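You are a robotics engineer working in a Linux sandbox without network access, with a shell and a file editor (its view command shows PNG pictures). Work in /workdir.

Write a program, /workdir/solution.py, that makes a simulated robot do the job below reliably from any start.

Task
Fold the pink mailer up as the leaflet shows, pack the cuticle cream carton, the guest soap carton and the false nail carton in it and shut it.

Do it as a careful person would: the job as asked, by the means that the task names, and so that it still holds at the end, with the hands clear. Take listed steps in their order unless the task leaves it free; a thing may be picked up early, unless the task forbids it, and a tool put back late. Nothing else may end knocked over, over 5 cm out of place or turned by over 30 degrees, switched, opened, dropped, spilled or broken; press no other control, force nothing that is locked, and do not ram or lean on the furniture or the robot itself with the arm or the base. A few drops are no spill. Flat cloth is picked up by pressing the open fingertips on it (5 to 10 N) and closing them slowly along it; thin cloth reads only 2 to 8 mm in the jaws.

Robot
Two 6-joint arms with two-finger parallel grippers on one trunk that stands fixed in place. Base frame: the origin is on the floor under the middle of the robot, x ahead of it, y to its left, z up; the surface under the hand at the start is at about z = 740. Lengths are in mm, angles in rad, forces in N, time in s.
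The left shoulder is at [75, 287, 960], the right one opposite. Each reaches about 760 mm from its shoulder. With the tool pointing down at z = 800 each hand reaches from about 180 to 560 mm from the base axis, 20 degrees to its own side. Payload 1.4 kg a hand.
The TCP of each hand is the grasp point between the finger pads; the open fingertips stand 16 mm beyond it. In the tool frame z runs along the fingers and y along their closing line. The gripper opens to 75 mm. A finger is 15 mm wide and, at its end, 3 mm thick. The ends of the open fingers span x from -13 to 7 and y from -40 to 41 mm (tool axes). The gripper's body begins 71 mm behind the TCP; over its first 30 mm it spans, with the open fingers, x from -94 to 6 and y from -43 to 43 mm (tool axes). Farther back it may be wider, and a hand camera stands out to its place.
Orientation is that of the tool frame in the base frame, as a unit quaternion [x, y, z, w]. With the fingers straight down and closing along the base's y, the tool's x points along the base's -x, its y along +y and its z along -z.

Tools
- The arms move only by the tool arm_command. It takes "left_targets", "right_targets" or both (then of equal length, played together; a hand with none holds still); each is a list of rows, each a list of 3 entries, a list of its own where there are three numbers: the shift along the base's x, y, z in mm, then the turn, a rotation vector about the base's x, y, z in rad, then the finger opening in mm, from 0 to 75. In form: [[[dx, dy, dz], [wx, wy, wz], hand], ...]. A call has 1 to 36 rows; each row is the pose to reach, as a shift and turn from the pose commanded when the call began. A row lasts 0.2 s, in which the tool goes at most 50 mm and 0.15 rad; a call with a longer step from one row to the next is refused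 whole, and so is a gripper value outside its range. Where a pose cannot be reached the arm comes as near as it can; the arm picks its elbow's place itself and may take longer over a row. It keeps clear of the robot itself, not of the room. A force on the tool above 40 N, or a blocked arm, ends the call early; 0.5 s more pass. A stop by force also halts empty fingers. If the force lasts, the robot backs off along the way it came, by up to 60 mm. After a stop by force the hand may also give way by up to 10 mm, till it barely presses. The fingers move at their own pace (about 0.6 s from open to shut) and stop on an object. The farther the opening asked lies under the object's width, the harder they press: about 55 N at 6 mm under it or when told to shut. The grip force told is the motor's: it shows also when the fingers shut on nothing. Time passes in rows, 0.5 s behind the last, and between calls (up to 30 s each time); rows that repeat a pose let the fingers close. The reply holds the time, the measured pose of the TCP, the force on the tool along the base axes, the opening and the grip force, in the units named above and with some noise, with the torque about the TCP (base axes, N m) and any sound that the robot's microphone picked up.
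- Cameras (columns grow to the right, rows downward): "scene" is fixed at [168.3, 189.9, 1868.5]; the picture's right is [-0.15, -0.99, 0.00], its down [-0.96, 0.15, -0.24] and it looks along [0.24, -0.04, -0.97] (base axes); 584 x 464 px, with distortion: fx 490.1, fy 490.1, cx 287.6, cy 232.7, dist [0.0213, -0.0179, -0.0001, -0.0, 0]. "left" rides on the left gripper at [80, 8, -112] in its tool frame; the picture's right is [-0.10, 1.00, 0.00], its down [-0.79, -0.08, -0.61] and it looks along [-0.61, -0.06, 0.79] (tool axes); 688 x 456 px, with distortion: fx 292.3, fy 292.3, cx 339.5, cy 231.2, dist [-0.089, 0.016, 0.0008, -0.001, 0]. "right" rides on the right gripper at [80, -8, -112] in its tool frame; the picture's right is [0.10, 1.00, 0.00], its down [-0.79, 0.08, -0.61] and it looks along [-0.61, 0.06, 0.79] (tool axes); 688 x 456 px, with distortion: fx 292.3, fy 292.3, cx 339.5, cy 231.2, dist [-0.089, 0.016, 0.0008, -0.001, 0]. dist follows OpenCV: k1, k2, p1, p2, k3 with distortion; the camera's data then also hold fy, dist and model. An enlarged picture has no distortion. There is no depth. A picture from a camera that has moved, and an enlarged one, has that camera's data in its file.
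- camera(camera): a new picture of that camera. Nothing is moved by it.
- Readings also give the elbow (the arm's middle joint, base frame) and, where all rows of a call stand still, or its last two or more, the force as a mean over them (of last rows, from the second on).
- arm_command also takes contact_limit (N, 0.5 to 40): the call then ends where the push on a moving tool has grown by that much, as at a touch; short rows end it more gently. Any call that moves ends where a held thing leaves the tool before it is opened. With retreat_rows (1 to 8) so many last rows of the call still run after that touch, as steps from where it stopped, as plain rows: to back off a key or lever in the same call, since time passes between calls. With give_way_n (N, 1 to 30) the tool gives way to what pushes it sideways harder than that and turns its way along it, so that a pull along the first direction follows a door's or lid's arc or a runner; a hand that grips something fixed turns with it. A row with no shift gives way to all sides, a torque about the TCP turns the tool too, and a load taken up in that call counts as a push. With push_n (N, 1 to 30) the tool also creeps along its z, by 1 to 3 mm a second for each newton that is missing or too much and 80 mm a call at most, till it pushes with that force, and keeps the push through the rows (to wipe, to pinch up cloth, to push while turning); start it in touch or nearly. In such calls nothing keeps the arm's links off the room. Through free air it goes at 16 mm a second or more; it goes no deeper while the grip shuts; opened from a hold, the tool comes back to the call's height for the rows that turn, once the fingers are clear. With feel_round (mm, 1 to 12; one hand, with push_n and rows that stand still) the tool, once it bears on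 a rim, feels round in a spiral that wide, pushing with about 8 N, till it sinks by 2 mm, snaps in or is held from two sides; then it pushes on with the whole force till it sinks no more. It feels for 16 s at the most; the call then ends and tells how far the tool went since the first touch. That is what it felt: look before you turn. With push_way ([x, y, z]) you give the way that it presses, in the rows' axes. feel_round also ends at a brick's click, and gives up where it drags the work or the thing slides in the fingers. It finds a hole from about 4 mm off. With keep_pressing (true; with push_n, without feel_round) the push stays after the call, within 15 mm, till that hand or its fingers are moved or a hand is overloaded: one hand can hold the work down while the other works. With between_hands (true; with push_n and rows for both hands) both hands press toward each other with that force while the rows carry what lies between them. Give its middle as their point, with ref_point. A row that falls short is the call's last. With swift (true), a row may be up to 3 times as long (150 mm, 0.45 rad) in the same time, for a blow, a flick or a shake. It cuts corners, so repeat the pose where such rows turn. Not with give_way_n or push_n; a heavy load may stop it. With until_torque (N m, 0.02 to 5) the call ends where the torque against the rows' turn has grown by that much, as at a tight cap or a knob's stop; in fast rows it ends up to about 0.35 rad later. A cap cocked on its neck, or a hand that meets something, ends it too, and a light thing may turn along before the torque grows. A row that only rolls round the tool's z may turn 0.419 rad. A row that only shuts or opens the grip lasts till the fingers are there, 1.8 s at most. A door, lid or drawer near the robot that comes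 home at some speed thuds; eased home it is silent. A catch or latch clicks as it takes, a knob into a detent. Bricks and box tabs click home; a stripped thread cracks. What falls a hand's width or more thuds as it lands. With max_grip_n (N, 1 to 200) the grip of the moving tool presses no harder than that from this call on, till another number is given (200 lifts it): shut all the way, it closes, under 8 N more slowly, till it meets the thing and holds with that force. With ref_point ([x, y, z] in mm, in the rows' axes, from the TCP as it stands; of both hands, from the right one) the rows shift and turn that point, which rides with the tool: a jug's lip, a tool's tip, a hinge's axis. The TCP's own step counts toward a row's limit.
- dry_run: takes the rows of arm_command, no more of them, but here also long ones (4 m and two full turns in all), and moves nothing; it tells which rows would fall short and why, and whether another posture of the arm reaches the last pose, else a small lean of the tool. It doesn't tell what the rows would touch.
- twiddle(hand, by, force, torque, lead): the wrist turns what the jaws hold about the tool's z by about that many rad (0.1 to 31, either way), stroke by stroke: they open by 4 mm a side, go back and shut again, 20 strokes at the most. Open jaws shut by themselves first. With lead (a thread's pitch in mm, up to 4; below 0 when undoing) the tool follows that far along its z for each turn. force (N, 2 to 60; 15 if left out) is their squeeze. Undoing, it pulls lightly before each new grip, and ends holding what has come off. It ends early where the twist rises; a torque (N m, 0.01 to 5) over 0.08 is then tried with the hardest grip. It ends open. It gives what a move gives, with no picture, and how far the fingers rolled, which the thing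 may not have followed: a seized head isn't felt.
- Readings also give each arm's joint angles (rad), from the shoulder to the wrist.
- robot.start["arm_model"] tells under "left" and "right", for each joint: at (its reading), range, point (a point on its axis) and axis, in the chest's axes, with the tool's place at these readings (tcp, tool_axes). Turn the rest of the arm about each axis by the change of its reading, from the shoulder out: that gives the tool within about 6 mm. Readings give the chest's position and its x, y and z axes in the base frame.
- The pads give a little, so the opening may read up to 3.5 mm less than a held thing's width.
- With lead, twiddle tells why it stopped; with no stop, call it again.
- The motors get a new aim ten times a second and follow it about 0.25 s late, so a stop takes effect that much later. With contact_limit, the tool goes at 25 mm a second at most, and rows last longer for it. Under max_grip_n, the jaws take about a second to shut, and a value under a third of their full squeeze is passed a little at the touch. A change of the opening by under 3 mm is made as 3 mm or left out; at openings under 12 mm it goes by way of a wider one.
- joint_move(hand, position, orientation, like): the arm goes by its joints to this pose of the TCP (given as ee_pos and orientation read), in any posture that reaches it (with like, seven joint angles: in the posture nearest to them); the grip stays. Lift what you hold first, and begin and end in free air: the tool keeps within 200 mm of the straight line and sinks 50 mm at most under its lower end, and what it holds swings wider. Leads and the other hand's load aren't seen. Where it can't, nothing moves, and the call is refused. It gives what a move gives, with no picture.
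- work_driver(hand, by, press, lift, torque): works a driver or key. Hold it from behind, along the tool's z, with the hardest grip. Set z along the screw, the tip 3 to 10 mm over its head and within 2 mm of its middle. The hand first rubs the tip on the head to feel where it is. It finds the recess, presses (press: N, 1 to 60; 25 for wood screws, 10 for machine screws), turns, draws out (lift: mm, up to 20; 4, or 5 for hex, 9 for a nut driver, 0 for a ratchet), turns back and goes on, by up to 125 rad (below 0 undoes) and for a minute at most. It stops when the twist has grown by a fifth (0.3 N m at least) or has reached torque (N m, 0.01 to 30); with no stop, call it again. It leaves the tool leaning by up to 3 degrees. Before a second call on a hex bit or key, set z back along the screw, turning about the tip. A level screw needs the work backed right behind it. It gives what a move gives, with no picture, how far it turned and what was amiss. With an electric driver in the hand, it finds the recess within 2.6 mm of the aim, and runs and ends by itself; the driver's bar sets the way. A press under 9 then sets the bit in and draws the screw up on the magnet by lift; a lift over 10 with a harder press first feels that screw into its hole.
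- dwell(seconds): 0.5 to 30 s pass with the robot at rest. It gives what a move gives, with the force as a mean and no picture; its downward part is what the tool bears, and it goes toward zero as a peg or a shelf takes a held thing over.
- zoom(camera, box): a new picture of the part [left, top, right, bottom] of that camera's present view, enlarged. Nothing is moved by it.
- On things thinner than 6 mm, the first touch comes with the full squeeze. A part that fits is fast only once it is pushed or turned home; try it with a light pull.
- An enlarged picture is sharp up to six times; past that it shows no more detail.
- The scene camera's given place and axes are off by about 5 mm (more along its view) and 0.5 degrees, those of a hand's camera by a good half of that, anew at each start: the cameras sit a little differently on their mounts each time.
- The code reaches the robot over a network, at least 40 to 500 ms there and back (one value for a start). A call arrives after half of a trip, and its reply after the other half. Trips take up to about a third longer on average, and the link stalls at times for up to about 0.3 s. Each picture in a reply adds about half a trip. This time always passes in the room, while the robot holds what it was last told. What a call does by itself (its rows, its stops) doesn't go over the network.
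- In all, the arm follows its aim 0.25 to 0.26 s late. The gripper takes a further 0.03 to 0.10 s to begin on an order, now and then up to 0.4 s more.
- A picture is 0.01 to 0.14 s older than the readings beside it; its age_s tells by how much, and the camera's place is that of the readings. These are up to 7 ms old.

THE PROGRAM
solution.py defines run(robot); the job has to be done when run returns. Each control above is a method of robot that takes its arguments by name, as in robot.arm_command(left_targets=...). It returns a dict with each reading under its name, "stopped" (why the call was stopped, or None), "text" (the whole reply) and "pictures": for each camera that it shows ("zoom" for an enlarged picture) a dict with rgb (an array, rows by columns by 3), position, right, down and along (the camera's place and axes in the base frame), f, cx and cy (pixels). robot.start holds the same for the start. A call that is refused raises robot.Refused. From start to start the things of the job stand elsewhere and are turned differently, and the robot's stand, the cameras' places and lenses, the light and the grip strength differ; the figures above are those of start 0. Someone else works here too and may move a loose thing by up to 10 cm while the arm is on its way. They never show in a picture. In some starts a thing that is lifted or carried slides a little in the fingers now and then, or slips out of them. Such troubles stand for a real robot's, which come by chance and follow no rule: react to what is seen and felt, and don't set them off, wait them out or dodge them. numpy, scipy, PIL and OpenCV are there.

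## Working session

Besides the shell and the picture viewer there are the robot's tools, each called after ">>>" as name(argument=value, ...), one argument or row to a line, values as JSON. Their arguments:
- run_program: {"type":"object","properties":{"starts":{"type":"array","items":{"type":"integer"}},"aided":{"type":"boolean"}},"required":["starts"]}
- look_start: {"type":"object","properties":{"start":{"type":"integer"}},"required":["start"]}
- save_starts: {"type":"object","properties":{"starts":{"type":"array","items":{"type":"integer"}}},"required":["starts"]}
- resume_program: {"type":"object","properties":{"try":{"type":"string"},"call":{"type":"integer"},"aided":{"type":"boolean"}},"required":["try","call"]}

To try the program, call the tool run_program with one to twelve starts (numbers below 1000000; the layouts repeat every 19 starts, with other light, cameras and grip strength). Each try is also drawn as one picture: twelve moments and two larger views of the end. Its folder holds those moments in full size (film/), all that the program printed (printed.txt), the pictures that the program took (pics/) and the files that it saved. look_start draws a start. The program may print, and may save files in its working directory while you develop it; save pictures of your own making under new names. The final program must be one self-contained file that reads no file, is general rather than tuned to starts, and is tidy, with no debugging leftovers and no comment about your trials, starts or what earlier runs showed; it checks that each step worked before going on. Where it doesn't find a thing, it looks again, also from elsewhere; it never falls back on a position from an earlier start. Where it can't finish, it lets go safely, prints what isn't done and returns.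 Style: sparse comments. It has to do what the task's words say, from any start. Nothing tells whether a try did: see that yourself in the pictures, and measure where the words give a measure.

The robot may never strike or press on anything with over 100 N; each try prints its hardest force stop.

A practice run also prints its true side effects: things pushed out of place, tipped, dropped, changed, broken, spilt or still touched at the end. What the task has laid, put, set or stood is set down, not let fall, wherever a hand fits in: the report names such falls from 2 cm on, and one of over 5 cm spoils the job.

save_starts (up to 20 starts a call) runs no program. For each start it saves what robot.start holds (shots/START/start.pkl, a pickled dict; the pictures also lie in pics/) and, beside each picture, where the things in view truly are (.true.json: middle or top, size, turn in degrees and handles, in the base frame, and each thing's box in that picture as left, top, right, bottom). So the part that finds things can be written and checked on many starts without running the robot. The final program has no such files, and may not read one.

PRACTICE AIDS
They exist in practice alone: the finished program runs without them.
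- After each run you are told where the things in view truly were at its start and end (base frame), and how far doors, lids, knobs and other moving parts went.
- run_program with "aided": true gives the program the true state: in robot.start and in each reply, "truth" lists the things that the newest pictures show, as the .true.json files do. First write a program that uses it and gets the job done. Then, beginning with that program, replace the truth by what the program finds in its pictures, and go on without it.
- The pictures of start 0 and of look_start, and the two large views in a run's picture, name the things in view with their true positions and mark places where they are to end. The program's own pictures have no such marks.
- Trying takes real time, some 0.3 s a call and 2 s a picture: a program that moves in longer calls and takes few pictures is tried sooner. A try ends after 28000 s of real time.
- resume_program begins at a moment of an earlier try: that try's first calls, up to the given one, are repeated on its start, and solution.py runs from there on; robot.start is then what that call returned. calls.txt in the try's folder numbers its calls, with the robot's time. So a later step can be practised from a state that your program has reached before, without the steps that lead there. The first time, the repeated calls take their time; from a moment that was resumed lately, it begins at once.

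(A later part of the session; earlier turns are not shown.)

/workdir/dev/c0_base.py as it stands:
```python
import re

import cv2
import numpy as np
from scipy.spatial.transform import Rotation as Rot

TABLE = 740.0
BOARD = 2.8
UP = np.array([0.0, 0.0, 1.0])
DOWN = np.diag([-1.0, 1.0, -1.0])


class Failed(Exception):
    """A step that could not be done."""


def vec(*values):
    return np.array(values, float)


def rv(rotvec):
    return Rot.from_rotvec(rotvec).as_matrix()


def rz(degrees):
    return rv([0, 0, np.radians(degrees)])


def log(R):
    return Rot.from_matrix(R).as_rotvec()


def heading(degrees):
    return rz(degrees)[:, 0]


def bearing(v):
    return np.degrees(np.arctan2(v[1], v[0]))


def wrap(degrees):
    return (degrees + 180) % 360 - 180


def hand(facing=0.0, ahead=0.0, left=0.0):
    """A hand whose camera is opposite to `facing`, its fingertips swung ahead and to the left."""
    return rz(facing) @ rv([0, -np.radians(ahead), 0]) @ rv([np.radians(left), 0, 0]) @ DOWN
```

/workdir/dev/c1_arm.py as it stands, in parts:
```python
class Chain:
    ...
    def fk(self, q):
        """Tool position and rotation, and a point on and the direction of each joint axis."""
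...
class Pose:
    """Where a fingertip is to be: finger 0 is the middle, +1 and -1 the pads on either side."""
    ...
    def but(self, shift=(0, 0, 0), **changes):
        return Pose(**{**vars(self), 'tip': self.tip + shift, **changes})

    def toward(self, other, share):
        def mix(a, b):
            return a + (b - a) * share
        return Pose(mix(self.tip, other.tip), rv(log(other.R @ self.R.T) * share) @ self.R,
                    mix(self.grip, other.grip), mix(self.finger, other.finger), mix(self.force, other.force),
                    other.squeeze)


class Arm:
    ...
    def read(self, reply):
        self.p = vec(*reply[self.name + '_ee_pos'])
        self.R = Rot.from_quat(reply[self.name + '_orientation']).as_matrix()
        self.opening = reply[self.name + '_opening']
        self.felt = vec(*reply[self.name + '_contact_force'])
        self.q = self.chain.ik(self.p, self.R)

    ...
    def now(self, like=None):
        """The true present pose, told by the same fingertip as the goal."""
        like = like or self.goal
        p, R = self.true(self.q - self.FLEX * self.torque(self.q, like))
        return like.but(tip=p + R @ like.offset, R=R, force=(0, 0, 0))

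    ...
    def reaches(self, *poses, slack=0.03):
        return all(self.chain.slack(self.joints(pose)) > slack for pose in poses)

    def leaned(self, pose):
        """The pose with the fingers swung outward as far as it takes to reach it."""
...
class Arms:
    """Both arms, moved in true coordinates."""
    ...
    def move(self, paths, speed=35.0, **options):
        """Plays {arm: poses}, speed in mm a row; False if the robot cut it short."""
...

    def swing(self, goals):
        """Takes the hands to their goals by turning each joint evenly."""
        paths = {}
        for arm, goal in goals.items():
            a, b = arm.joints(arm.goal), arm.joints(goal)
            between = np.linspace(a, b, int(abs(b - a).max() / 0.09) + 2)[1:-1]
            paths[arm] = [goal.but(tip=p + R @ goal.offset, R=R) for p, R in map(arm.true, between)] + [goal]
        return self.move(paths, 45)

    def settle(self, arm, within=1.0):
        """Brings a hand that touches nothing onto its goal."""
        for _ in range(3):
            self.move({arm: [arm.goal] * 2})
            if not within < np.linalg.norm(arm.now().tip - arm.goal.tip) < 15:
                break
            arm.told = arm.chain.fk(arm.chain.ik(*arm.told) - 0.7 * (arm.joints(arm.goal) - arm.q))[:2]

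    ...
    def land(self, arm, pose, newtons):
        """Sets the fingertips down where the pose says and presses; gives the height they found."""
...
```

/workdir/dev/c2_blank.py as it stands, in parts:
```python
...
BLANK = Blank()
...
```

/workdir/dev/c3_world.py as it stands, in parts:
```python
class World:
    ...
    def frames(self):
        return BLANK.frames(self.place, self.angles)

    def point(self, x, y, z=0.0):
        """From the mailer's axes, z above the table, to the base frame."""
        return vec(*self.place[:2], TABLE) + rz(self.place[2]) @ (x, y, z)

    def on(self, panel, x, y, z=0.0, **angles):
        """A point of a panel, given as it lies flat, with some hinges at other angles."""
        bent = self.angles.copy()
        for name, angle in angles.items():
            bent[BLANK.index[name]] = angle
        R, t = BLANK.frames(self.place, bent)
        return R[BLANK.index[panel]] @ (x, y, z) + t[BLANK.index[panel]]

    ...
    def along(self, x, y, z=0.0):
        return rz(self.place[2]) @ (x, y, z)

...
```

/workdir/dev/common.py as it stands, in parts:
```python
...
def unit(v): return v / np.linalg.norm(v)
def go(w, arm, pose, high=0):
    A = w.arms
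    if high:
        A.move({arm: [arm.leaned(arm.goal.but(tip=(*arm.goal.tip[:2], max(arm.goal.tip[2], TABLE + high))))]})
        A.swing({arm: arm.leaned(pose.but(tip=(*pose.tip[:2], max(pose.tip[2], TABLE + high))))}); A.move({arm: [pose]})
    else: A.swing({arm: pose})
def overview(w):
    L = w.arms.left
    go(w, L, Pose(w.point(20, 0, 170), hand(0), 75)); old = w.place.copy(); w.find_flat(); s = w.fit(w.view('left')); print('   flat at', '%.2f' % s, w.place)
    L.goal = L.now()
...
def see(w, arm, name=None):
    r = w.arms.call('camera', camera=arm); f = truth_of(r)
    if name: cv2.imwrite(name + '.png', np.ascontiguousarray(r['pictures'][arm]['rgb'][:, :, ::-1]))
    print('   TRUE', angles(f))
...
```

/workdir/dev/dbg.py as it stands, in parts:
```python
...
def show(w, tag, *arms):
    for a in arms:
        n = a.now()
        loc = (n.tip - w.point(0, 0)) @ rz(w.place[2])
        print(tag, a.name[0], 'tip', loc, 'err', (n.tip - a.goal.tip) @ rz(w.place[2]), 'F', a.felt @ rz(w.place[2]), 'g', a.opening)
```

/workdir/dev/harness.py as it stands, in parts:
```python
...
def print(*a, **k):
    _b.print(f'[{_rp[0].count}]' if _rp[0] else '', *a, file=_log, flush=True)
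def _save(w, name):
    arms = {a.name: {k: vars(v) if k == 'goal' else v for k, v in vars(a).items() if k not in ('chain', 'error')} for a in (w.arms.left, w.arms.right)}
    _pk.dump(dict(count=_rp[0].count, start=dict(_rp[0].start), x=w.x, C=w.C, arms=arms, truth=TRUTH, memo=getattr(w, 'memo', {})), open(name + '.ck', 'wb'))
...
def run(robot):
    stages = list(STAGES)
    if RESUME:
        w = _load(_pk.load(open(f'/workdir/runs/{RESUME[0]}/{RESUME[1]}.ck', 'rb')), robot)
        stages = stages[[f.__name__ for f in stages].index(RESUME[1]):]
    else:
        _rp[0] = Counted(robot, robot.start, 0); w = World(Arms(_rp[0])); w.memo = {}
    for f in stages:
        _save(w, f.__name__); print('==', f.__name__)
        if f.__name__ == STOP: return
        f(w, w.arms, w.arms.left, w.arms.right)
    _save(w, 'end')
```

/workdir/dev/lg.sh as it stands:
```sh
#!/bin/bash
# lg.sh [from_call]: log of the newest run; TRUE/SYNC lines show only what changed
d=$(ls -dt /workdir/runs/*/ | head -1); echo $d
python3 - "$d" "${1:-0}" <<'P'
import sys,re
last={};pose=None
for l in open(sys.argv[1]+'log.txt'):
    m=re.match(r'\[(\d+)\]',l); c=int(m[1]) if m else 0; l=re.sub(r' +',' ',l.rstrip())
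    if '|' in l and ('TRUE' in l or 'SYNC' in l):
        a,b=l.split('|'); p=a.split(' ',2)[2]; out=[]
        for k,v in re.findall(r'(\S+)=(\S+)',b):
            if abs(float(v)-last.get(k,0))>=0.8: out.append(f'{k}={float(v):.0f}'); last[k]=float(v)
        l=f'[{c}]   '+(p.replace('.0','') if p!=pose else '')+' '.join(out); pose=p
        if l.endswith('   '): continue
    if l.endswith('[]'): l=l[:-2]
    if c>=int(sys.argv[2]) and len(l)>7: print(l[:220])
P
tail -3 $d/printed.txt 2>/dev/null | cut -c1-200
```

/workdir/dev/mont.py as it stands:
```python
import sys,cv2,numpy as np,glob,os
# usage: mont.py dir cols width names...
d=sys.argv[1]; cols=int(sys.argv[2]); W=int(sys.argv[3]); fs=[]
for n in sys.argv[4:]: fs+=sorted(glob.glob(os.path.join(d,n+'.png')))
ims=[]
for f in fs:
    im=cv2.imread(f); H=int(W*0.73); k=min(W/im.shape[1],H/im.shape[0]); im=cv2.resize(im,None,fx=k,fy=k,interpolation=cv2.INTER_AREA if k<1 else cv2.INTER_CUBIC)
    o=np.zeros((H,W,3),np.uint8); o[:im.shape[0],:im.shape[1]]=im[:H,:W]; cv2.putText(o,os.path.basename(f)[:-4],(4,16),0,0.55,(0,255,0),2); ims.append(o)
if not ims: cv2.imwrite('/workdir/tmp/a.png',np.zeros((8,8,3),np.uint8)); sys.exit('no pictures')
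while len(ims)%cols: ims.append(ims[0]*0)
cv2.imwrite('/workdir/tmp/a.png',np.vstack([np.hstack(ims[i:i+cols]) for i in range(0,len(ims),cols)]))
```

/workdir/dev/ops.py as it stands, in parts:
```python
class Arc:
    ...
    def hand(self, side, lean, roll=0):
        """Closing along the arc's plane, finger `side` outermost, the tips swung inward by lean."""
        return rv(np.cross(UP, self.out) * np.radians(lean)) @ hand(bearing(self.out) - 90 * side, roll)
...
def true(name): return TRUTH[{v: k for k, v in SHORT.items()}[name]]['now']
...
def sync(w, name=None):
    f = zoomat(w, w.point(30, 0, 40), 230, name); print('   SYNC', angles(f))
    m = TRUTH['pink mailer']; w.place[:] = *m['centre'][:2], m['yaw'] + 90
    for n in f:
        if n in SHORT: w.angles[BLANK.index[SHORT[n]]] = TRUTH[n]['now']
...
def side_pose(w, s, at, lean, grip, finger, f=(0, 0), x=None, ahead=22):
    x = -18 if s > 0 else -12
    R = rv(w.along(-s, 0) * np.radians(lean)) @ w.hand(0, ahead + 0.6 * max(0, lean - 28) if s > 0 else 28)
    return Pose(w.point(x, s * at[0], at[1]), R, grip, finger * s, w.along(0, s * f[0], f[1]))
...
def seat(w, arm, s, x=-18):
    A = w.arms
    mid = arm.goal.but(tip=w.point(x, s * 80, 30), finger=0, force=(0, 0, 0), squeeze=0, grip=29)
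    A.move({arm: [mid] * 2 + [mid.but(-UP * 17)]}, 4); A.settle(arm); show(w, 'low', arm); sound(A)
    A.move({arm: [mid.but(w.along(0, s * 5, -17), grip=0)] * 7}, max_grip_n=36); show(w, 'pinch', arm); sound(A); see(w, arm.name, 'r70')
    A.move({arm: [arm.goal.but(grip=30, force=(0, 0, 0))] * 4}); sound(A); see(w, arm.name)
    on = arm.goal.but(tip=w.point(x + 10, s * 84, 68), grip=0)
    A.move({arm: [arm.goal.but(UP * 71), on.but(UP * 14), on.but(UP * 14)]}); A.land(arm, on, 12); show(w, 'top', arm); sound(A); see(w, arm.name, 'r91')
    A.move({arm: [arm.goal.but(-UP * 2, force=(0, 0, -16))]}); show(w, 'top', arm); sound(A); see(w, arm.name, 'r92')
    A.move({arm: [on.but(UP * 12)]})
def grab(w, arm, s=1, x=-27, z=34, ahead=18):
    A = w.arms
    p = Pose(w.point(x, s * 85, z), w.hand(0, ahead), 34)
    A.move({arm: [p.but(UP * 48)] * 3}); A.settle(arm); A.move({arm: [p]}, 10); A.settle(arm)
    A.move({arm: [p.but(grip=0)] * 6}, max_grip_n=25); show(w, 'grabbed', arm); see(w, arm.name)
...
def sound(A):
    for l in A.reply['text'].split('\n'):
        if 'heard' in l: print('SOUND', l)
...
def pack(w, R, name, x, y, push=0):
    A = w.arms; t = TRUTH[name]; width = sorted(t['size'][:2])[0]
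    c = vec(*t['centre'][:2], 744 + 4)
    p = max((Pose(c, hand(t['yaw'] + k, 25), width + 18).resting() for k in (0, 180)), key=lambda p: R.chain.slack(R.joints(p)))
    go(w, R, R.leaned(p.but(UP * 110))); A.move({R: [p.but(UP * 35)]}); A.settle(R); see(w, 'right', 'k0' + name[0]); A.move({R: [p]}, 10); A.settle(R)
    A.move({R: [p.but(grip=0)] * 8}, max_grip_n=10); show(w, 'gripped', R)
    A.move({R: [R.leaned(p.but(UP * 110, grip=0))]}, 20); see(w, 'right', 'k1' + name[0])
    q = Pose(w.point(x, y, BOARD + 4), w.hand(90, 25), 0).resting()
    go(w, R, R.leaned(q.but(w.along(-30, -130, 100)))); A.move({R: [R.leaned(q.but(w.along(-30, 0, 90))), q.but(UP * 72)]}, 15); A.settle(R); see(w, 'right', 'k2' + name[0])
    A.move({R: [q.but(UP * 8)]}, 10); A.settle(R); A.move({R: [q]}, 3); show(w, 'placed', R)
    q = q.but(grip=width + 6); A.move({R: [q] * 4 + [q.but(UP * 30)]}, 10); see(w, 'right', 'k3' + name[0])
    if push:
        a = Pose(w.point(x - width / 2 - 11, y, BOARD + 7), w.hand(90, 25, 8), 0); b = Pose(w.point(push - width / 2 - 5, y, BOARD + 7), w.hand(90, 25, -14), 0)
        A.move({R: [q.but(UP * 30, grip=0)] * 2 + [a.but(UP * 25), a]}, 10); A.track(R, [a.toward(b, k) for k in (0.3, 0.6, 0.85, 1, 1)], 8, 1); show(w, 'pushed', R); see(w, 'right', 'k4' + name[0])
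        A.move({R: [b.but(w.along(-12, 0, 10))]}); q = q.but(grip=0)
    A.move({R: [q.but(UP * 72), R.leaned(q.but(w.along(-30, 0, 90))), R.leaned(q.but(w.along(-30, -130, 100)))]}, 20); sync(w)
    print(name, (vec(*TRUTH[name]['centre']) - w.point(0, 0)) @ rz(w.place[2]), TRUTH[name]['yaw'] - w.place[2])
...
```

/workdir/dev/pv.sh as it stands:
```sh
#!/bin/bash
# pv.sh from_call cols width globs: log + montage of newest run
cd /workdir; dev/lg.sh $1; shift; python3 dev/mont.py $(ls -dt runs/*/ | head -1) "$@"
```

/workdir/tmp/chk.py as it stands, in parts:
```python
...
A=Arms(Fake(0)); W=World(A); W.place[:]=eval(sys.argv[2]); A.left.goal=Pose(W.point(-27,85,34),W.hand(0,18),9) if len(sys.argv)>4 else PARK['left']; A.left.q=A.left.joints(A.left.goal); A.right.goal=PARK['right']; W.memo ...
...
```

View /workdir/tmp/a.png

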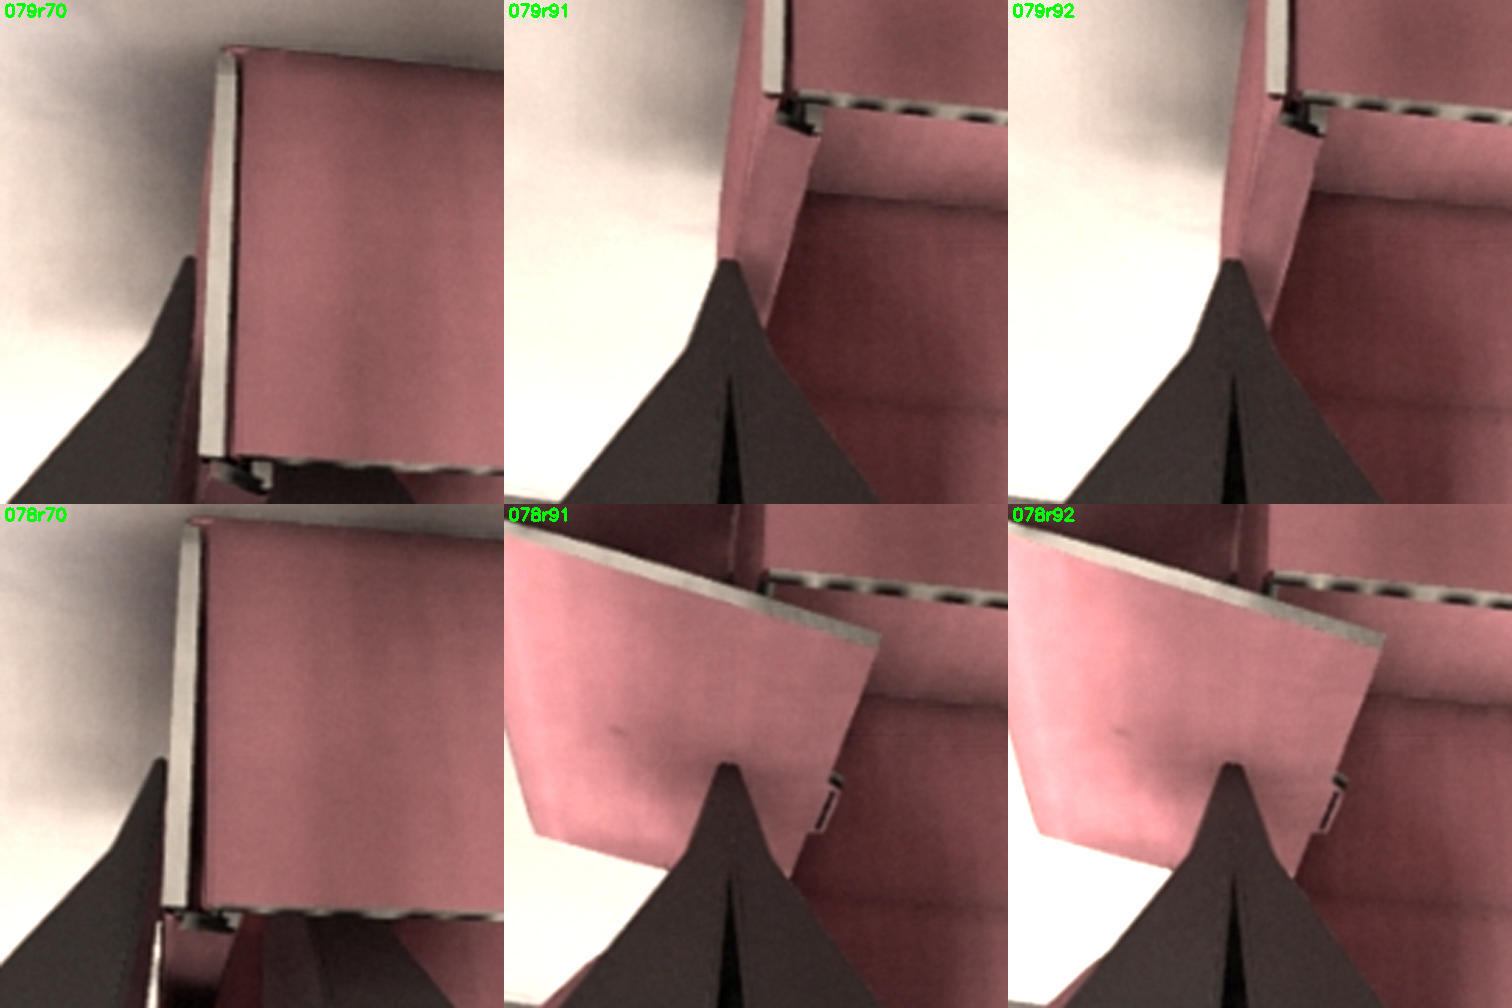

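```bash
cd /workdir && cat > dev/c4_room.py <<'E'
def spheres(arm, q, grip, load=False):
    """Centres and radii of balls that stand for a hand, its camera and its forearm."""
    balls = [(x, s * (grip / 2 + 1.5 + 0.2 * d), 18 - d, 1.5 + 0.2 * d)
             for d in range(0, 63, 9) for s in (1, -1)
             for x in np.linspace(5 - 0.2 * d, 6 + 0.2 * d - np.interp(d, (0, 17, 35, 53, 62), (10, 27, 42, 69, 98)),
                                  2 + d // 20)]
    balls += [(x, y, z, 8) for x in np.linspace(-87, -1, 6) for y in np.linspace(-45, 45, 6) for z in (-78, -94)]
    balls += [(-44, 0, z, 35) for z in (-110, -140, -170)]
    balls += [(81, 0, -118, 34), (40, 0, -137, 18), (10, 0, -137, 18)]
    if load:
        balls += [(x, 0, 10 + x * 0.45, 22) for x in (-28, 0, 28)]
    balls = np.array(balls)
    p, R = arm.true(q)
    joints = arm.chain.fk(q)[2]
    links = np.r_[np.linspace(joints[2], joints[3], 6), joints[4:5]]
    return np.r_[p + balls[:, :3] @ R.T, links], np.r_[balls[:, 3], [38] * 5, 45, 42]


class Room:
    """Finds ways for a hand past the mailer, the table, the trunk and the other arm."""

    MARGIN = vec(16, 25, 10, 18)

    def __init__(self, world, arm, load=False):
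        self.world, self.arm, self.load = world, arm, load
        self.frames = world.frames()
        other = world.arms.right if arm is world.arms.left else world.arms.left
        self.other = spheres(other, other.q, other.opening)

    def gaps(self, q, grip):
        points, radii = spheres(self.arm, q, grip, self.load)
        mailer = np.inf
        for R, t, (normal, offset) in zip(*self.frames, BLANK.borders):
            flat = (points - t) @ R
            beside = np.maximum((flat[:, :2] @ normal.T - offset).max(1), 0)
            mailer = min(mailer, (np.hypot(beside, flat[:, 2]) - radii).min())
        trunk = np.max([points[:, 0] - 168, points[:, 2] - 865, abs(points[:, 1]) - 260], axis=0)
        other = cdist(points, self.other[0]) - self.other[1]
        return vec(mailer, (points[:, 2] - radii).min() - TABLE, (trunk - radii).min(), (other.min(1) - radii).min())

    def stations(self, pose):
        away = heading(bearing(pose.tip - self.world.point(30, 0)))
        side = vec(0, np.sign(self.arm.chain.foot[1]), 0)
        front = self.world.along(-1, 0)
        for shift in (UP * 45, pose.R[:, 2] * -60, UP * 100, UP * 170, away * 50 + UP * 20, away * 100 + UP * 60,
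                      away * 170 + UP * 90, side * 90 + UP * 70, side * 180 + UP * 90, side * 260 + UP * 120,
                      front * 50 + UP * 80, front * 60 + side * 110 + UP * 110):
            yield self.arm.leaned(pose.but(shift, force=(0, 0, 0)))

    def way(self, goal):
        """The shortest clear chain of even joint moves to the goal."""
        arm = self.arm
        ends = [arm.goal, goal]
        home = Pose(arm.chain.foot * (1, 1.3, 0) + (280, 0, TABLE + 170), hand(), goal.grip)
        poses = ends + [pose.but(grip=goal.grip, finger=goal.finger, squeeze=goal.squeeze)
                        for pose in (*self.stations(arm.goal), *self.stations(goal), home) if arm.reaches(pose)]
        joints = np.array([arm.joints(pose) for pose in poses])
        length = np.linalg.norm((joints[:, None] - joints) * (2, 2, 2, 1, 1, 0.5), axis=2) + 0.1
        at_ends = [(pose.tcp, self.gaps(q, pose.grip) - 2) for pose, q in zip(ends, joints)]

        def clear(i, j, margin):
            for share in np.random.default_rng(0).permutation(np.linspace(0, 1, int(length[i, j] * 14) + 3)):
                q = joints[i] + share * (joints[j] - joints[i])
                tcp = arm.true(q)[0]
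                need = np.min([margin] + [gaps + 0.15 * np.linalg.norm(tcp - p) for p, gaps in at_ends], axis=0)
                if (self.gaps(q, poses[i].grip + share * (poses[j].grip - poses[i].grip)) < need).any():
                    return False
            return True

        for margin in (self.MARGIN, self.MARGIN / 3):
            queue, done = [(0, 0, [0])], set()
            while queue:
                _, cost, way = heapq.heappop(queue)
                last = way[-1]
                if last in done or last and not clear(way[-2], last, margin):
                    continue
                if last == 1:
                    return [poses[i] for i in way[1:]]
                done.add(last)
                for i in set(range(len(poses))) - done:
                    heapq.heappush(queue, (cost + length[last, i] + length[i, 1], cost + length[last, i], way + [i]))
        raise Failed(f'the {arm.name} hand finds no clear way')


E
python3 - <<'P'
import re
s=open('/workdir/dev/c0_base.py').read()
s=s.replace("import re\n","import heapq\nimport re\n").replace("from scipy.spatial.transform","from scipy.spatial.distance import cdist\nfrom scipy.spatial.transform")
open('/workdir/dev/c0_base.py','w').write(s)
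s=open('/workdir/dev/c1_arm.py').read()
old=s[s.index("    def swing(self, goals):"):s.index("    def settle(self")]
new='''    def swing(self, ways):
        """Takes the hands along {arm: stations} by turning each joint evenly."""
        paths = {arm: [] for arm in ways}
        for arm, way in ways.items():
            way = way if isinstance(way, list) else [way]
            for start, end in zip([arm.goal, *way], way):
                a, b = arm.joints(start), arm.joints(end)
                for share in np.linspace(0, 1, int(abs(b - a).max() / 0.09) + 2)[1:]:
                    (p, R), pose = arm.true(a + share * (b - a)), start.toward(end, share)
                    paths[arm].append(pose.but(tip=p + R @ pose.offset, R=R))
                paths[arm].append(end)
        return self.move(paths, 45)

'''
s=s.replace(old,new); open('/workdir/dev/c1_arm.py','w').write(s)
s=open('/workdir/dev/common.py').read()
old=s[s.index("def go(w"):s.index("def overview")]
new='''def go(w, arm, pose, load=False):
    t = time.process_time()
    try: way = Room(w, arm, load).way(pose)
    except Failed as e:
        if getattr(w, 'strict', False): raise
        print('NO WAY', arm.name, Room(w, arm, load).gaps(arm.joints(arm.goal), arm.goal.grip), Room(w, arm, load).gaps(arm.joints(pose), pose.grip)); way = [pose]
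    if len(way) > 1: print('way', len(way), '%.1fs' % (time.process_time() - t))
    w.arms.swing({arm: way})
'''
s=s.replace(old,new); open('/workdir/dev/common.py','w').write(s)
s=open('/workdir/dev/ops.py').read()
old=s[s.index("    on = arm.goal.but(tip=w.point(x + 10, s * 84, 68), grip=0)"):s.index("def grab(")]
new='''    on = side_pose(w, s, (72, 66), 38, 0, 0).but(w.along(10, 0))
    A.move({arm: [arm.goal.but(UP * 71), on.but(UP * 18), on.but(UP * 18)]}); print('land', A.land(arm, on, 12)); show(w, 'top', arm); sound(A); see(w, arm.name, 'r91')
    A.move({arm: [arm.goal.but(-UP * 2, force=(0, 0, -17))]}); show(w, 'top', arm); sound(A); see(w, arm.name, 'r92')
    A.move({arm: [on.but(UP * 16), arm.goal.but(tip=on.tip + UP * 18, R=mid.R, force=(0, 0, 0))]})
'''
s=s.replace(old,new)
old=s[s.index("    go(w, R, R.leaned(q.but(w.along(-30, -130, 100)))); A.move({R: [R.leaned(q"):s.index("A.settle(R); see(w, 'right', 'k2'")]
s=s.replace(old,"    go(w, R, q.but(UP * 72), True); ")
s=s.replace("    A.move({R: [q.but(UP * 72), R.leaned(q.but(w.along(-30, 0, 90))), R.leaned(q.but(w.along(-30, -130, 100)))]}, 20); sync(w)","    A.move({R: [q.but(UP * 72)]}, 20); go(w, R, R.leaned(q.but(w.along(-30, -170, 100)))); sync(w)")
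open('/workdir/dev/ops.py','w').write(s)
P
cat tmp/load.py; python3 tmp/chk.py e29 '(355,235,15)' seat_right:pack3 g
```

```text
import glob
for _f in sorted(glob.glob('/workdir/dev/c[0-9]_*.py'))+['/workdir/dev/dbg.py']: exec(compile(open(_f).read(),_f,'exec'))
class Fake:
    def __init__(s,n=0): s.start=pickle.load(open(f'/workdir/shots/{n}/start.pkl','rb'))
    def camera(s,camera): return s.start
== seat_right
land 0
  !! r slow slack -0.30 j3 at [-12. -80.  30.]
  !! r fast slack -0.30 j3 at [-12. -85.  13.]
== to_pack
  near: l/finger/front 2 at [-42 102  46]; l/finger/fearL -1 at [-27  85  36]; l/finger/outerL -1 at [-34  94  46]; l/finger/topL -1 at [-24  85  36]; l/finger/innerL -1 at [-34  94  46]
== pack1
way 3 0.4s
way 2 0.1s
cuticle cream carton [ 158.  -249.6   13. ] 149.0
  near: r/rail/flap 2 at [-4 -0 81]; r/rail/lid 2 at [-4 -0 81]; r/finger/front 2 at [-4 -0  9]
== pack2
way 3 0.3s
way 2 0.1s
guest soap carton [ 126.1 -300.6   12. ] 149.0
  near: r/rail/lid 2 at [ -4 -38  81]; r/rail/flap 2 at [ -4 -38  81]; r/rail/wingR 2 at [ -4 -38   9]; r/finger/front -1 at [ -4 -38   9]; r/finger/back 5 at [ -4 -38   9]; r/finger/lid 5 at [ -4 -38   9]; r/finger/flap 5 at [ -4 -38  71]
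== pack3
way 2 0.2s
way 2 0.1s
false nail carton [  93.8 -353.8   12. ] 149.0
  near: r/rail/flap 2 at [-4 32 81]; r/rail/lid 2 at [-4 32  9]; r/rail/wingL 2 at [-4 32  9]; r/finger/front -1 at [-4 32  9]
```

```bash
cd /workdir; dev/mk.sh e29 078 seat_right regrab
```

```text
078_start0 551
```

>>> resume_program(
  try="078_start0",
  call=551,
  aided=true,
)

```text
start 0: the program crashed; ended at 842 s after 22 calls; force stops 0; side effects: gift left side is still touched; gift left inner is still touched; gift right roll is still touched; picture: runs/080_start0/film.png
truly, at the start (base frame, mm): pink mailer middle [381.0, 204.0, 741.0], turned -89.0 degrees; cuticle cream carton middle [433.0, -132.0, 753.0], turned 134.0 degrees; pink mailer top [385.0, 204.0, 743.0], turned -89.0 degrees; guest soap carton middle [389.0, -173.0, 752.0], turned 134.0 degrees; false nail carton middle [344.0, -216.0, 752.0], turned 134.0 degrees; gift tray middle [389.0, -173.0, 746.0], turned 134.0 degrees; pink mailer right front ear middle [301.0, 95.0, 741.0], turned to -0.0 degrees (shut 90.0, open 0.0); pink mailer right inner wall middle [384.0, 15.0, 741.0], turned to -0.0 degrees (shut 90.0, open 0.0); pink mailer front wall middle [299.0, 202.0, 741.0], turned to 0.0 degrees (shut 90.0, open 0.0); pink mailer right outer wall middle [383.0, 84.0, 741.0], turned to -0.0 degrees (shut 90.0, open 0.0); pink mailer right wall top middle [383.0, 49.0, 741.0], turned to -0.0 degrees (shut 90.0, open 0.0); pink mailer right back ear middle [464.0, 97.0, 741.0], turned to 0.0 degrees (shut 90.0, open 0.0); pink mailer left front ear middle [298.0, 310.0, 741.0], turned to -0.0 degrees (shut 90.0, open 0.0); pink mailer back wall middle [464.0, 205.0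, 741.0], turned to -0.0 degrees (shut 90.0, open 0.0); pink mailer left outer wall middle [379.0, 324.0, 741.0], turned to -0.0 degrees (shut 90.0, open 0.0); pink mailer left wall top middle [379.0, 358.0, 741.0], turned to -0.0 degrees (shut 90.0, open 0.0)
truly, at the end (base frame, mm): pink mailer middle [355.0, 235.0, 741.0], turned -74.0 degrees; cuticle cream carton middle [433.0, -132.0, 753.0], turned 134.0 degrees; pink mailer top [359.0, 236.0, 743.0], turned -74.0 degrees; guest soap carton middle [389.0, -173.0, 752.0], turned 134.0 degrees; false nail carton middle [344.0, -216.0, 752.0], turned 134.0 degrees; pink mailer right wall top middle [378.0, 153.0, 806.0], turned to 69.9 degrees (shut 90.0, open 0.0); pink mailer left front ear middle [304.0, 309.0, 772.0], turned to 89.5 degrees (shut 90.0, open 0.0); pink mailer left wall top middle [332.0, 316.0, 804.0], turned to 94.6 degrees (shut 90.0, open 0.0); pink mailer left inner wall middle [333.0, 314.0, 773.0], turned to 85.8 degrees (shut 90.0, open 0.0); pink mailer left outer wall middle [331.0, 320.0, 773.0], turned to 89.9 degrees (shut 90.0, open 0.0); pink mailer right inner wall middle [377.0, 157.0, 776.0], turned to 107.5 degrees (shut 90.0, open 0.0); pink mailer right outer wall middle [379.0, 150.0, 773.0], turned to 89.8 degrees (shut 90.0, open 0.0); pink mailer right front ear middle [350.0, 145.0, 772.0], turned to 89.5 degrees (shut 90.0, open 0.0); pink mailer left back ear middle [360.0, 325.0, 772.0], turned to 89.5 degrees (shut 90.0, open 0.0); pink mailer right lid wing middle [433.0, 153.0, 854.0], turned to 0.8 degrees (shut 90.0, open 0.0); pink mailer front wall middle [305.0, 221.0, 773.0], turned to 88.8 degrees (shut 90.0, open 0.0)
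truly, parts that move: pink mailer right front ear turns from 90 (shut) to 0 (open) degrees: -0 at the start, -0 to 91.7 on the way, 89.5 at the end; pink mailer right inner wall turns from 90 (shut) to 0 (open) degrees: -0 at the start, -0 to 110 on the way, 107.5 at the end; pink mailer front wall turns from 90 (shut) to 0 (open) degrees: 0 at the start, 0 to 88.8 on the way, 88.8 at the end; pink mailer right outer wall turns from 90 (shut) to 0 (open) degrees: -0 at the start, -0 to 90.1 on the way, 89.8 at the end; pink mailer right wall top turns from 90 (shut) to 0 (open) degrees: -0 at the start, -0 to 98.1 on the way, 69.9 at the end; pink mailer right back ear turns from 90 (shut) to 0 (open) degrees: 0 at the start, 0 to 0 on the way, 0 at the end; pink mailer left front ear turns from 90 (shut) to 0 (open) degrees: -0 at the start, -0 to 89.5 on the way, 89.5 at the end; pink mailer back wall turns from 90 (shut) to 0 (open) degrees: -0 at the start, -0 to 89.7 on the way, 89.7 at the end
Traceback (most recent call last):
  File "solution.py", line 1224, in run
    f(w, w.arms, w.arms.left, w.arms.right)
    ~^^^^^^^^^^^^^^^^^^^^^^^^^^^^^^^^^^^^^^
  File "solution.py", line 1164, in seat_right
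    seat(w, R, -1, -12); A.move({R: [R.leaned(R.goal.but(UP * 80))]}); sync(w, 'y')
    ~~~~^^^^^^^^^^^^^^^
  File "solution.py", line 979, in seat
    A.move({arm: [arm.goal.but(UP * 71), on.but(UP * 18), on.but(UP * 18)]}); print('land', A.land(arm, on, 12)); show(w, 'top', arm); sound(A); see(w, arm.name, 'r91')
                                                                                            ~~~~~~^^^^^^^^^^^^^
  File "solution.py", line 333, in land
    raise Failed(f'the {arm.name} hand finds nothing to press on')
<run_path>.Failed: the right hand finds nothing to press on
```

```bash
cd /workdir && dev/pv.sh 551 4 400 r92 k2c k3c k4c k2g k3g k2f k3f
```

```text
/workdir/runs/080_start0/
[551] == seat_right
[555] low r tip [-10.3 -76.3 11. ] err [ 1.7 3.7 -2. ] F [2.2 3.3 0.8] g 28.9
[556] pinch r tip [-11.5 -84.5 11.6] err [ 0.5 0.5 -1.4] F [ 0.5 3.1 -3.2] g 8.7
[557]   [355, 235, 742] yaw 16 tilt 0 back=90 front=89 fearL=90 innerL=86 wingL=1 outerL=90 topL=95 fearR=90 innerR=110 outerR=90 topR=70
[559]   innerR=109 wingR=1
  File "solution.py", line 333, in land
    raise Failed(f'the {arm.name} hand finds nothing to press on')
<run_path>.Failed: the right hand finds nothing to press onno pictures
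```

View /workdir/tmp/a.png

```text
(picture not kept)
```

```bash
cd /workdir && tail -14 runs/080_start0/calls.txt | cut -c1-260; ls runs/080_start0/film runs/080_start0/pics | tail -20
```

```text
560 827.7 s arm_command
561 828.7 s arm_command
562 829.9 s arm_command
563 831.0 s arm_command
564 832.2 s arm_command
565 833.6 s arm_command
566 834.6 s arm_command
567 835.5 s arm_command
568 836.5 s arm_command
569 837.5 s arm_command
570 838.5 s arm_command
571 839.5 s arm_command
572 840.6 s arm_command
573 841.6 s arm_command
00_813s.png
01_813s.png
02_813s.png
03_813s.png
04_813s.png
05_813s.png
06_842s.png
07_842s.png
08_842s.png
09_842s.png
10_842s.png
11_842s.png

runs/080_start0/pics:
611_right.json
611_right.png
617_right.json
617_right.png
619_right.json
619_right.png
```

View /workdir/runs/080_start0/film.png

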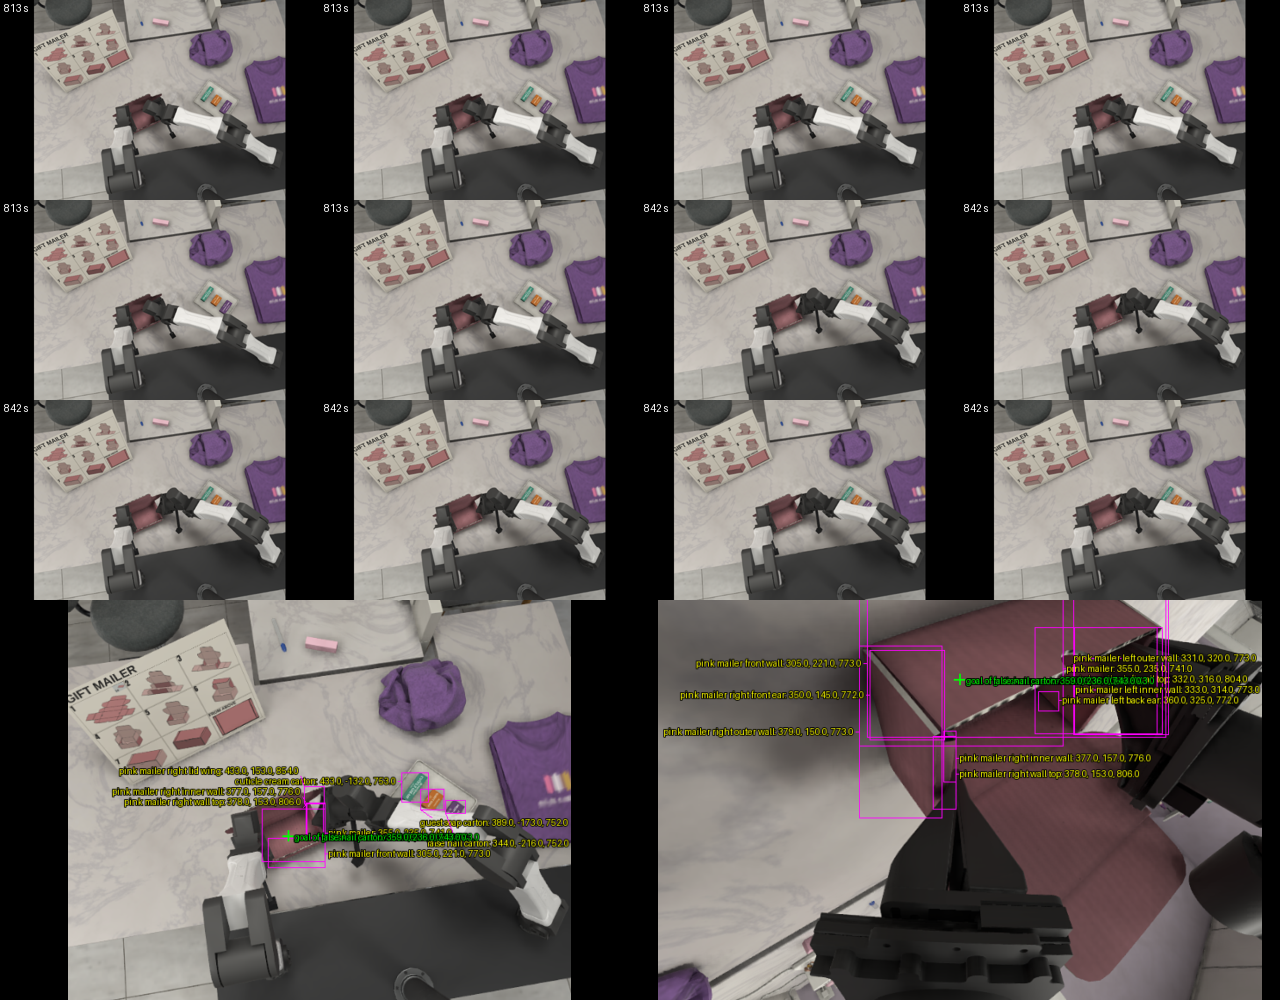

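```bash
cd /workdir && python3 - <<'P'
s=open('/workdir/dev/ops.py').read()
s=s.replace("print('land', A.land(arm, on, 12)); show(w, 'top', arm); sound(A); see(w, arm.name, 'r91')\n    A.move({arm: [arm.goal.but(-UP * 2, force=(0, 0, -17))]});","A.move({arm: [on.but(UP * 7)]}); A.settle(arm); see(w, arm.name, 'r90'); A.move({arm: [on, on.but(force=-UP * 10)]}, 4); show(w, 'top', arm); sound(A); see(w, arm.name, 'r91')\n    A.move({arm: [arm.goal.but(-UP * 2, force=(0, 0, -19))]});")
open('/workdir/dev/ops.py','w').write(s)
s=open('/workdir/dev/harness.py').read()
s=s.replace("def _save(w, name):","""_trace = open('trace.txt', 'w'); _call = Arms.call
def _traced(self, control, **kw):
    r = _call(self, control, **kw); w = _W[0]
    if w and control == 'arm_command':
        for a in (self.left, self.right):
            if a.name + '_targets' in kw:
                n = a.now(); Z = rz(w.place[2])
                _b.print(f'[{_rp[0].count}]', a.name[0], 'tip', (n.tip - w.point(0, 0)) @ Z, 'err', (n.tip - a.goal.tip) @ Z, 'want', a.goal.force @ Z, 'F', a.felt @ Z, 'g', a.opening, r['stopped'] or '', *[l for l in r['text'].split('\\n') if 'heard' in l], file=_trace, flush=True)
    return r
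Arms.call = _traced; _W = [None]
def _save(w, name):""").replace("    for f in stages:\n","    _W[0] = w\n    for f in stages:\n")
open('/workdir/dev/harness.py','w').write(s)
P
cat > dev/tr.sh <<'E'
#!/bin/bash
# tr.sh from to [run]: per-call trace
d=$(ls -dt /workdir/runs/${3}*/ | head -1); awk -F'[][]' -v a=$1 -v b=$2 '$2>=a&&$2<=b' $d/trace.txt | tr -s ' ' | sed 's/\[ /[/g; s/ \]/]/g' | cut -c1-170
E
chmod +x dev/tr.sh; dev/mk.sh e29 078 seat_right regrab
```

```text
078_start0 551
```

>>> resume_program(
  try="078_start0",
  call=551,
  aided=true,
)

```text
start 0: the program crashed; ended at 1004 s after 110 calls; force stops 0; side effects: gift tips is still touched; picture: runs/081_start0/film.png
truly, at the start (base frame, mm): pink mailer middle [381.0, 204.0, 741.0], turned -89.0 degrees; cuticle cream carton middle [433.0, -132.0, 753.0], turned 134.0 degrees; pink mailer top [385.0, 204.0, 743.0], turned -89.0 degrees; guest soap carton middle [389.0, -173.0, 752.0], turned 134.0 degrees; false nail carton middle [344.0, -216.0, 752.0], turned 134.0 degrees; gift tray middle [389.0, -173.0, 746.0], turned 134.0 degrees; pink mailer right front ear middle [301.0, 95.0, 741.0], turned to -0.0 degrees (shut 90.0, open 0.0); pink mailer right inner wall middle [384.0, 15.0, 741.0], turned to -0.0 degrees (shut 90.0, open 0.0); pink mailer front wall middle [299.0, 202.0, 741.0], turned to 0.0 degrees (shut 90.0, open 0.0); pink mailer right outer wall middle [383.0, 84.0, 741.0], turned to -0.0 degrees (shut 90.0, open 0.0); pink mailer right wall top middle [383.0, 49.0, 741.0], turned to -0.0 degrees (shut 90.0, open 0.0); pink mailer right back ear middle [464.0, 97.0, 741.0], turned to 0.0 degrees (shut 90.0, open 0.0); pink mailer left front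 ear middle [298.0, 310.0, 741.0], turned to -0.0 degrees (shut 90.0, open 0.0); pink mailer back wall middle [464.0, 205.0, 741.0], turned to -0.0 degrees (shut 90.0, open 0.0); pink mailer left outer wall middle [379.0, 324.0, 741.0], turned to -0.0 degrees (shut 90.0, open 0.0); pink mailer left wall top middle [379.0, 358.0, 741.0], turned to -0.0 degrees (shut 90.0, open 0.0)
truly, at the end (base frame, mm): pink mailer middle [278.0, 232.0, 741.0], turned -128.0 degrees; cuticle cream carton middle [306.0, 209.0, 752.0], turned -129.0 degrees; pink mailer top [281.0, 229.0, 743.0], turned -128.0 degrees; guest soap carton middle [425.0, -154.0, 752.0], turned 134.0 degrees; false nail carton middle [349.0, -216.0, 862.0], turned 132.0 degrees; pink mailer left lid wing middle [378.0, 280.0, 854.0], turned to 0.8 degrees (shut 90.0, open 0.0); pink mailer left wall top middle [331.0, 298.0, 804.0], turned to 93.7 degrees (shut 90.0, open 0.0); pink mailer left front ear middle [308.0, 317.0, 772.0], turned to 89.4 degrees (shut 90.0, open 0.0); pink mailer left outer wall middle [333.0, 301.0, 773.0], turned to 89.6 degrees (shut 90.0, open 0.0); gift tray middle [391.0, -173.0, 746.0], turned 133.0 degrees; pink mailer left inner wall middle [329.0, 295.0, 773.0], turned to 85.7 degrees (shut 90.0, open 0.0); pink mailer lid middle [316.0, 202.0, 854.0], turned to 1.1 degrees (shut 90.0, open 0.0); pink mailer tuck flap middle [313.0, 204.0, 932.0], turned to 0.2 degrees (shut 90.0, open 0.0); pink mailer front wall middle [237.0, 264.0, 773.0], turned to 88.9 degrees (shut 90.0, open 0.0); pink mailer back wall middle [318.0, 200.0, 773.0], turned to 91.2 degrees (shut 90.0, open 0.0); pink mailer right front ear middle [203.0, 184.0, 772.0], turned to 91.4 degrees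 (shut 90.0, open 0.0)
truly, parts that move: pink mailer right front ear turns from 90 (shut) to 0 (open) degrees: -0 at the start, -0 to 95.9 on the way, 91.4 at the end; pink mailer right inner wall turns from 90 (shut) to 0 (open) degrees: -0 at the start, -0 to 110.7 on the way, 58.4 at the end; pink mailer front wall turns from 90 (shut) to 0 (open) degrees: 0 at the start, 0 to 88.9 on the way, 88.9 at the end; pink mailer right outer wall turns from 90 (shut) to 0 (open) degrees: -0 at the start, -0 to 90.1 on the way, 51 at the end; pink mailer right wall top turns from 90 (shut) to 0 (open) degrees: -0 at the start, -0 to 98.1 on the way, 52.4 at the end; pink mailer right back ear turns from 90 (shut) to 0 (open) degrees: 0 at the start, 0 to 95.7 on the way, 93.2 at the end; pink mailer left front ear turns from 90 (shut) to 0 (open) degrees: -0 at the start, -0 to 89.5 on the way, 89.4 at the end; pink mailer back wall turns from 90 (shut) to 0 (open) degrees: -0 at the start, -0 to 91.2 on the way, 91.2 at the end
Traceback (most recent call last):
  File "solution.py", line 1235, in run
    f(w, w.arms, w.arms.left, w.arms.right)
    ~^^^^^^^^^^^^^^^^^^^^^^^^^^^^^^^^^^^^^^
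  File "solution.py", line 1170, in pack3
    def pack3(w, A, L, R): pack(w, R, 'false nail carton', -4, 32)
                           ~~~~^^^^^^^^^^^^^^^^^^^^^^^^^^^^^^^^^^^
  File "solution.py", line 1046, in pack
    go(w, R, q.but(UP * 72), True); A.settle(R); see(w, 'right', 'k2' + name[0])
    ~~^^^^^^^^^^^^^^^^^^^^^^^^^^^^
  File "solution.py", line 825, in go
    w.arms.swing({arm: way})
    ~~~~~~~~~~~~^^^^^^^^^^^^
  File "solution.py", line 298, in swing
    return self.move(paths, 45)
           ~~~~~~~~~^^^^^^^^^^^
  File "solution.py", line 258, in move
    raise Failed(f'the {arm.name} hand cannot reach {pose.tip.round()}')
<run_path>.Failed: the right hand cannot reach [295. 260. 821.]
```

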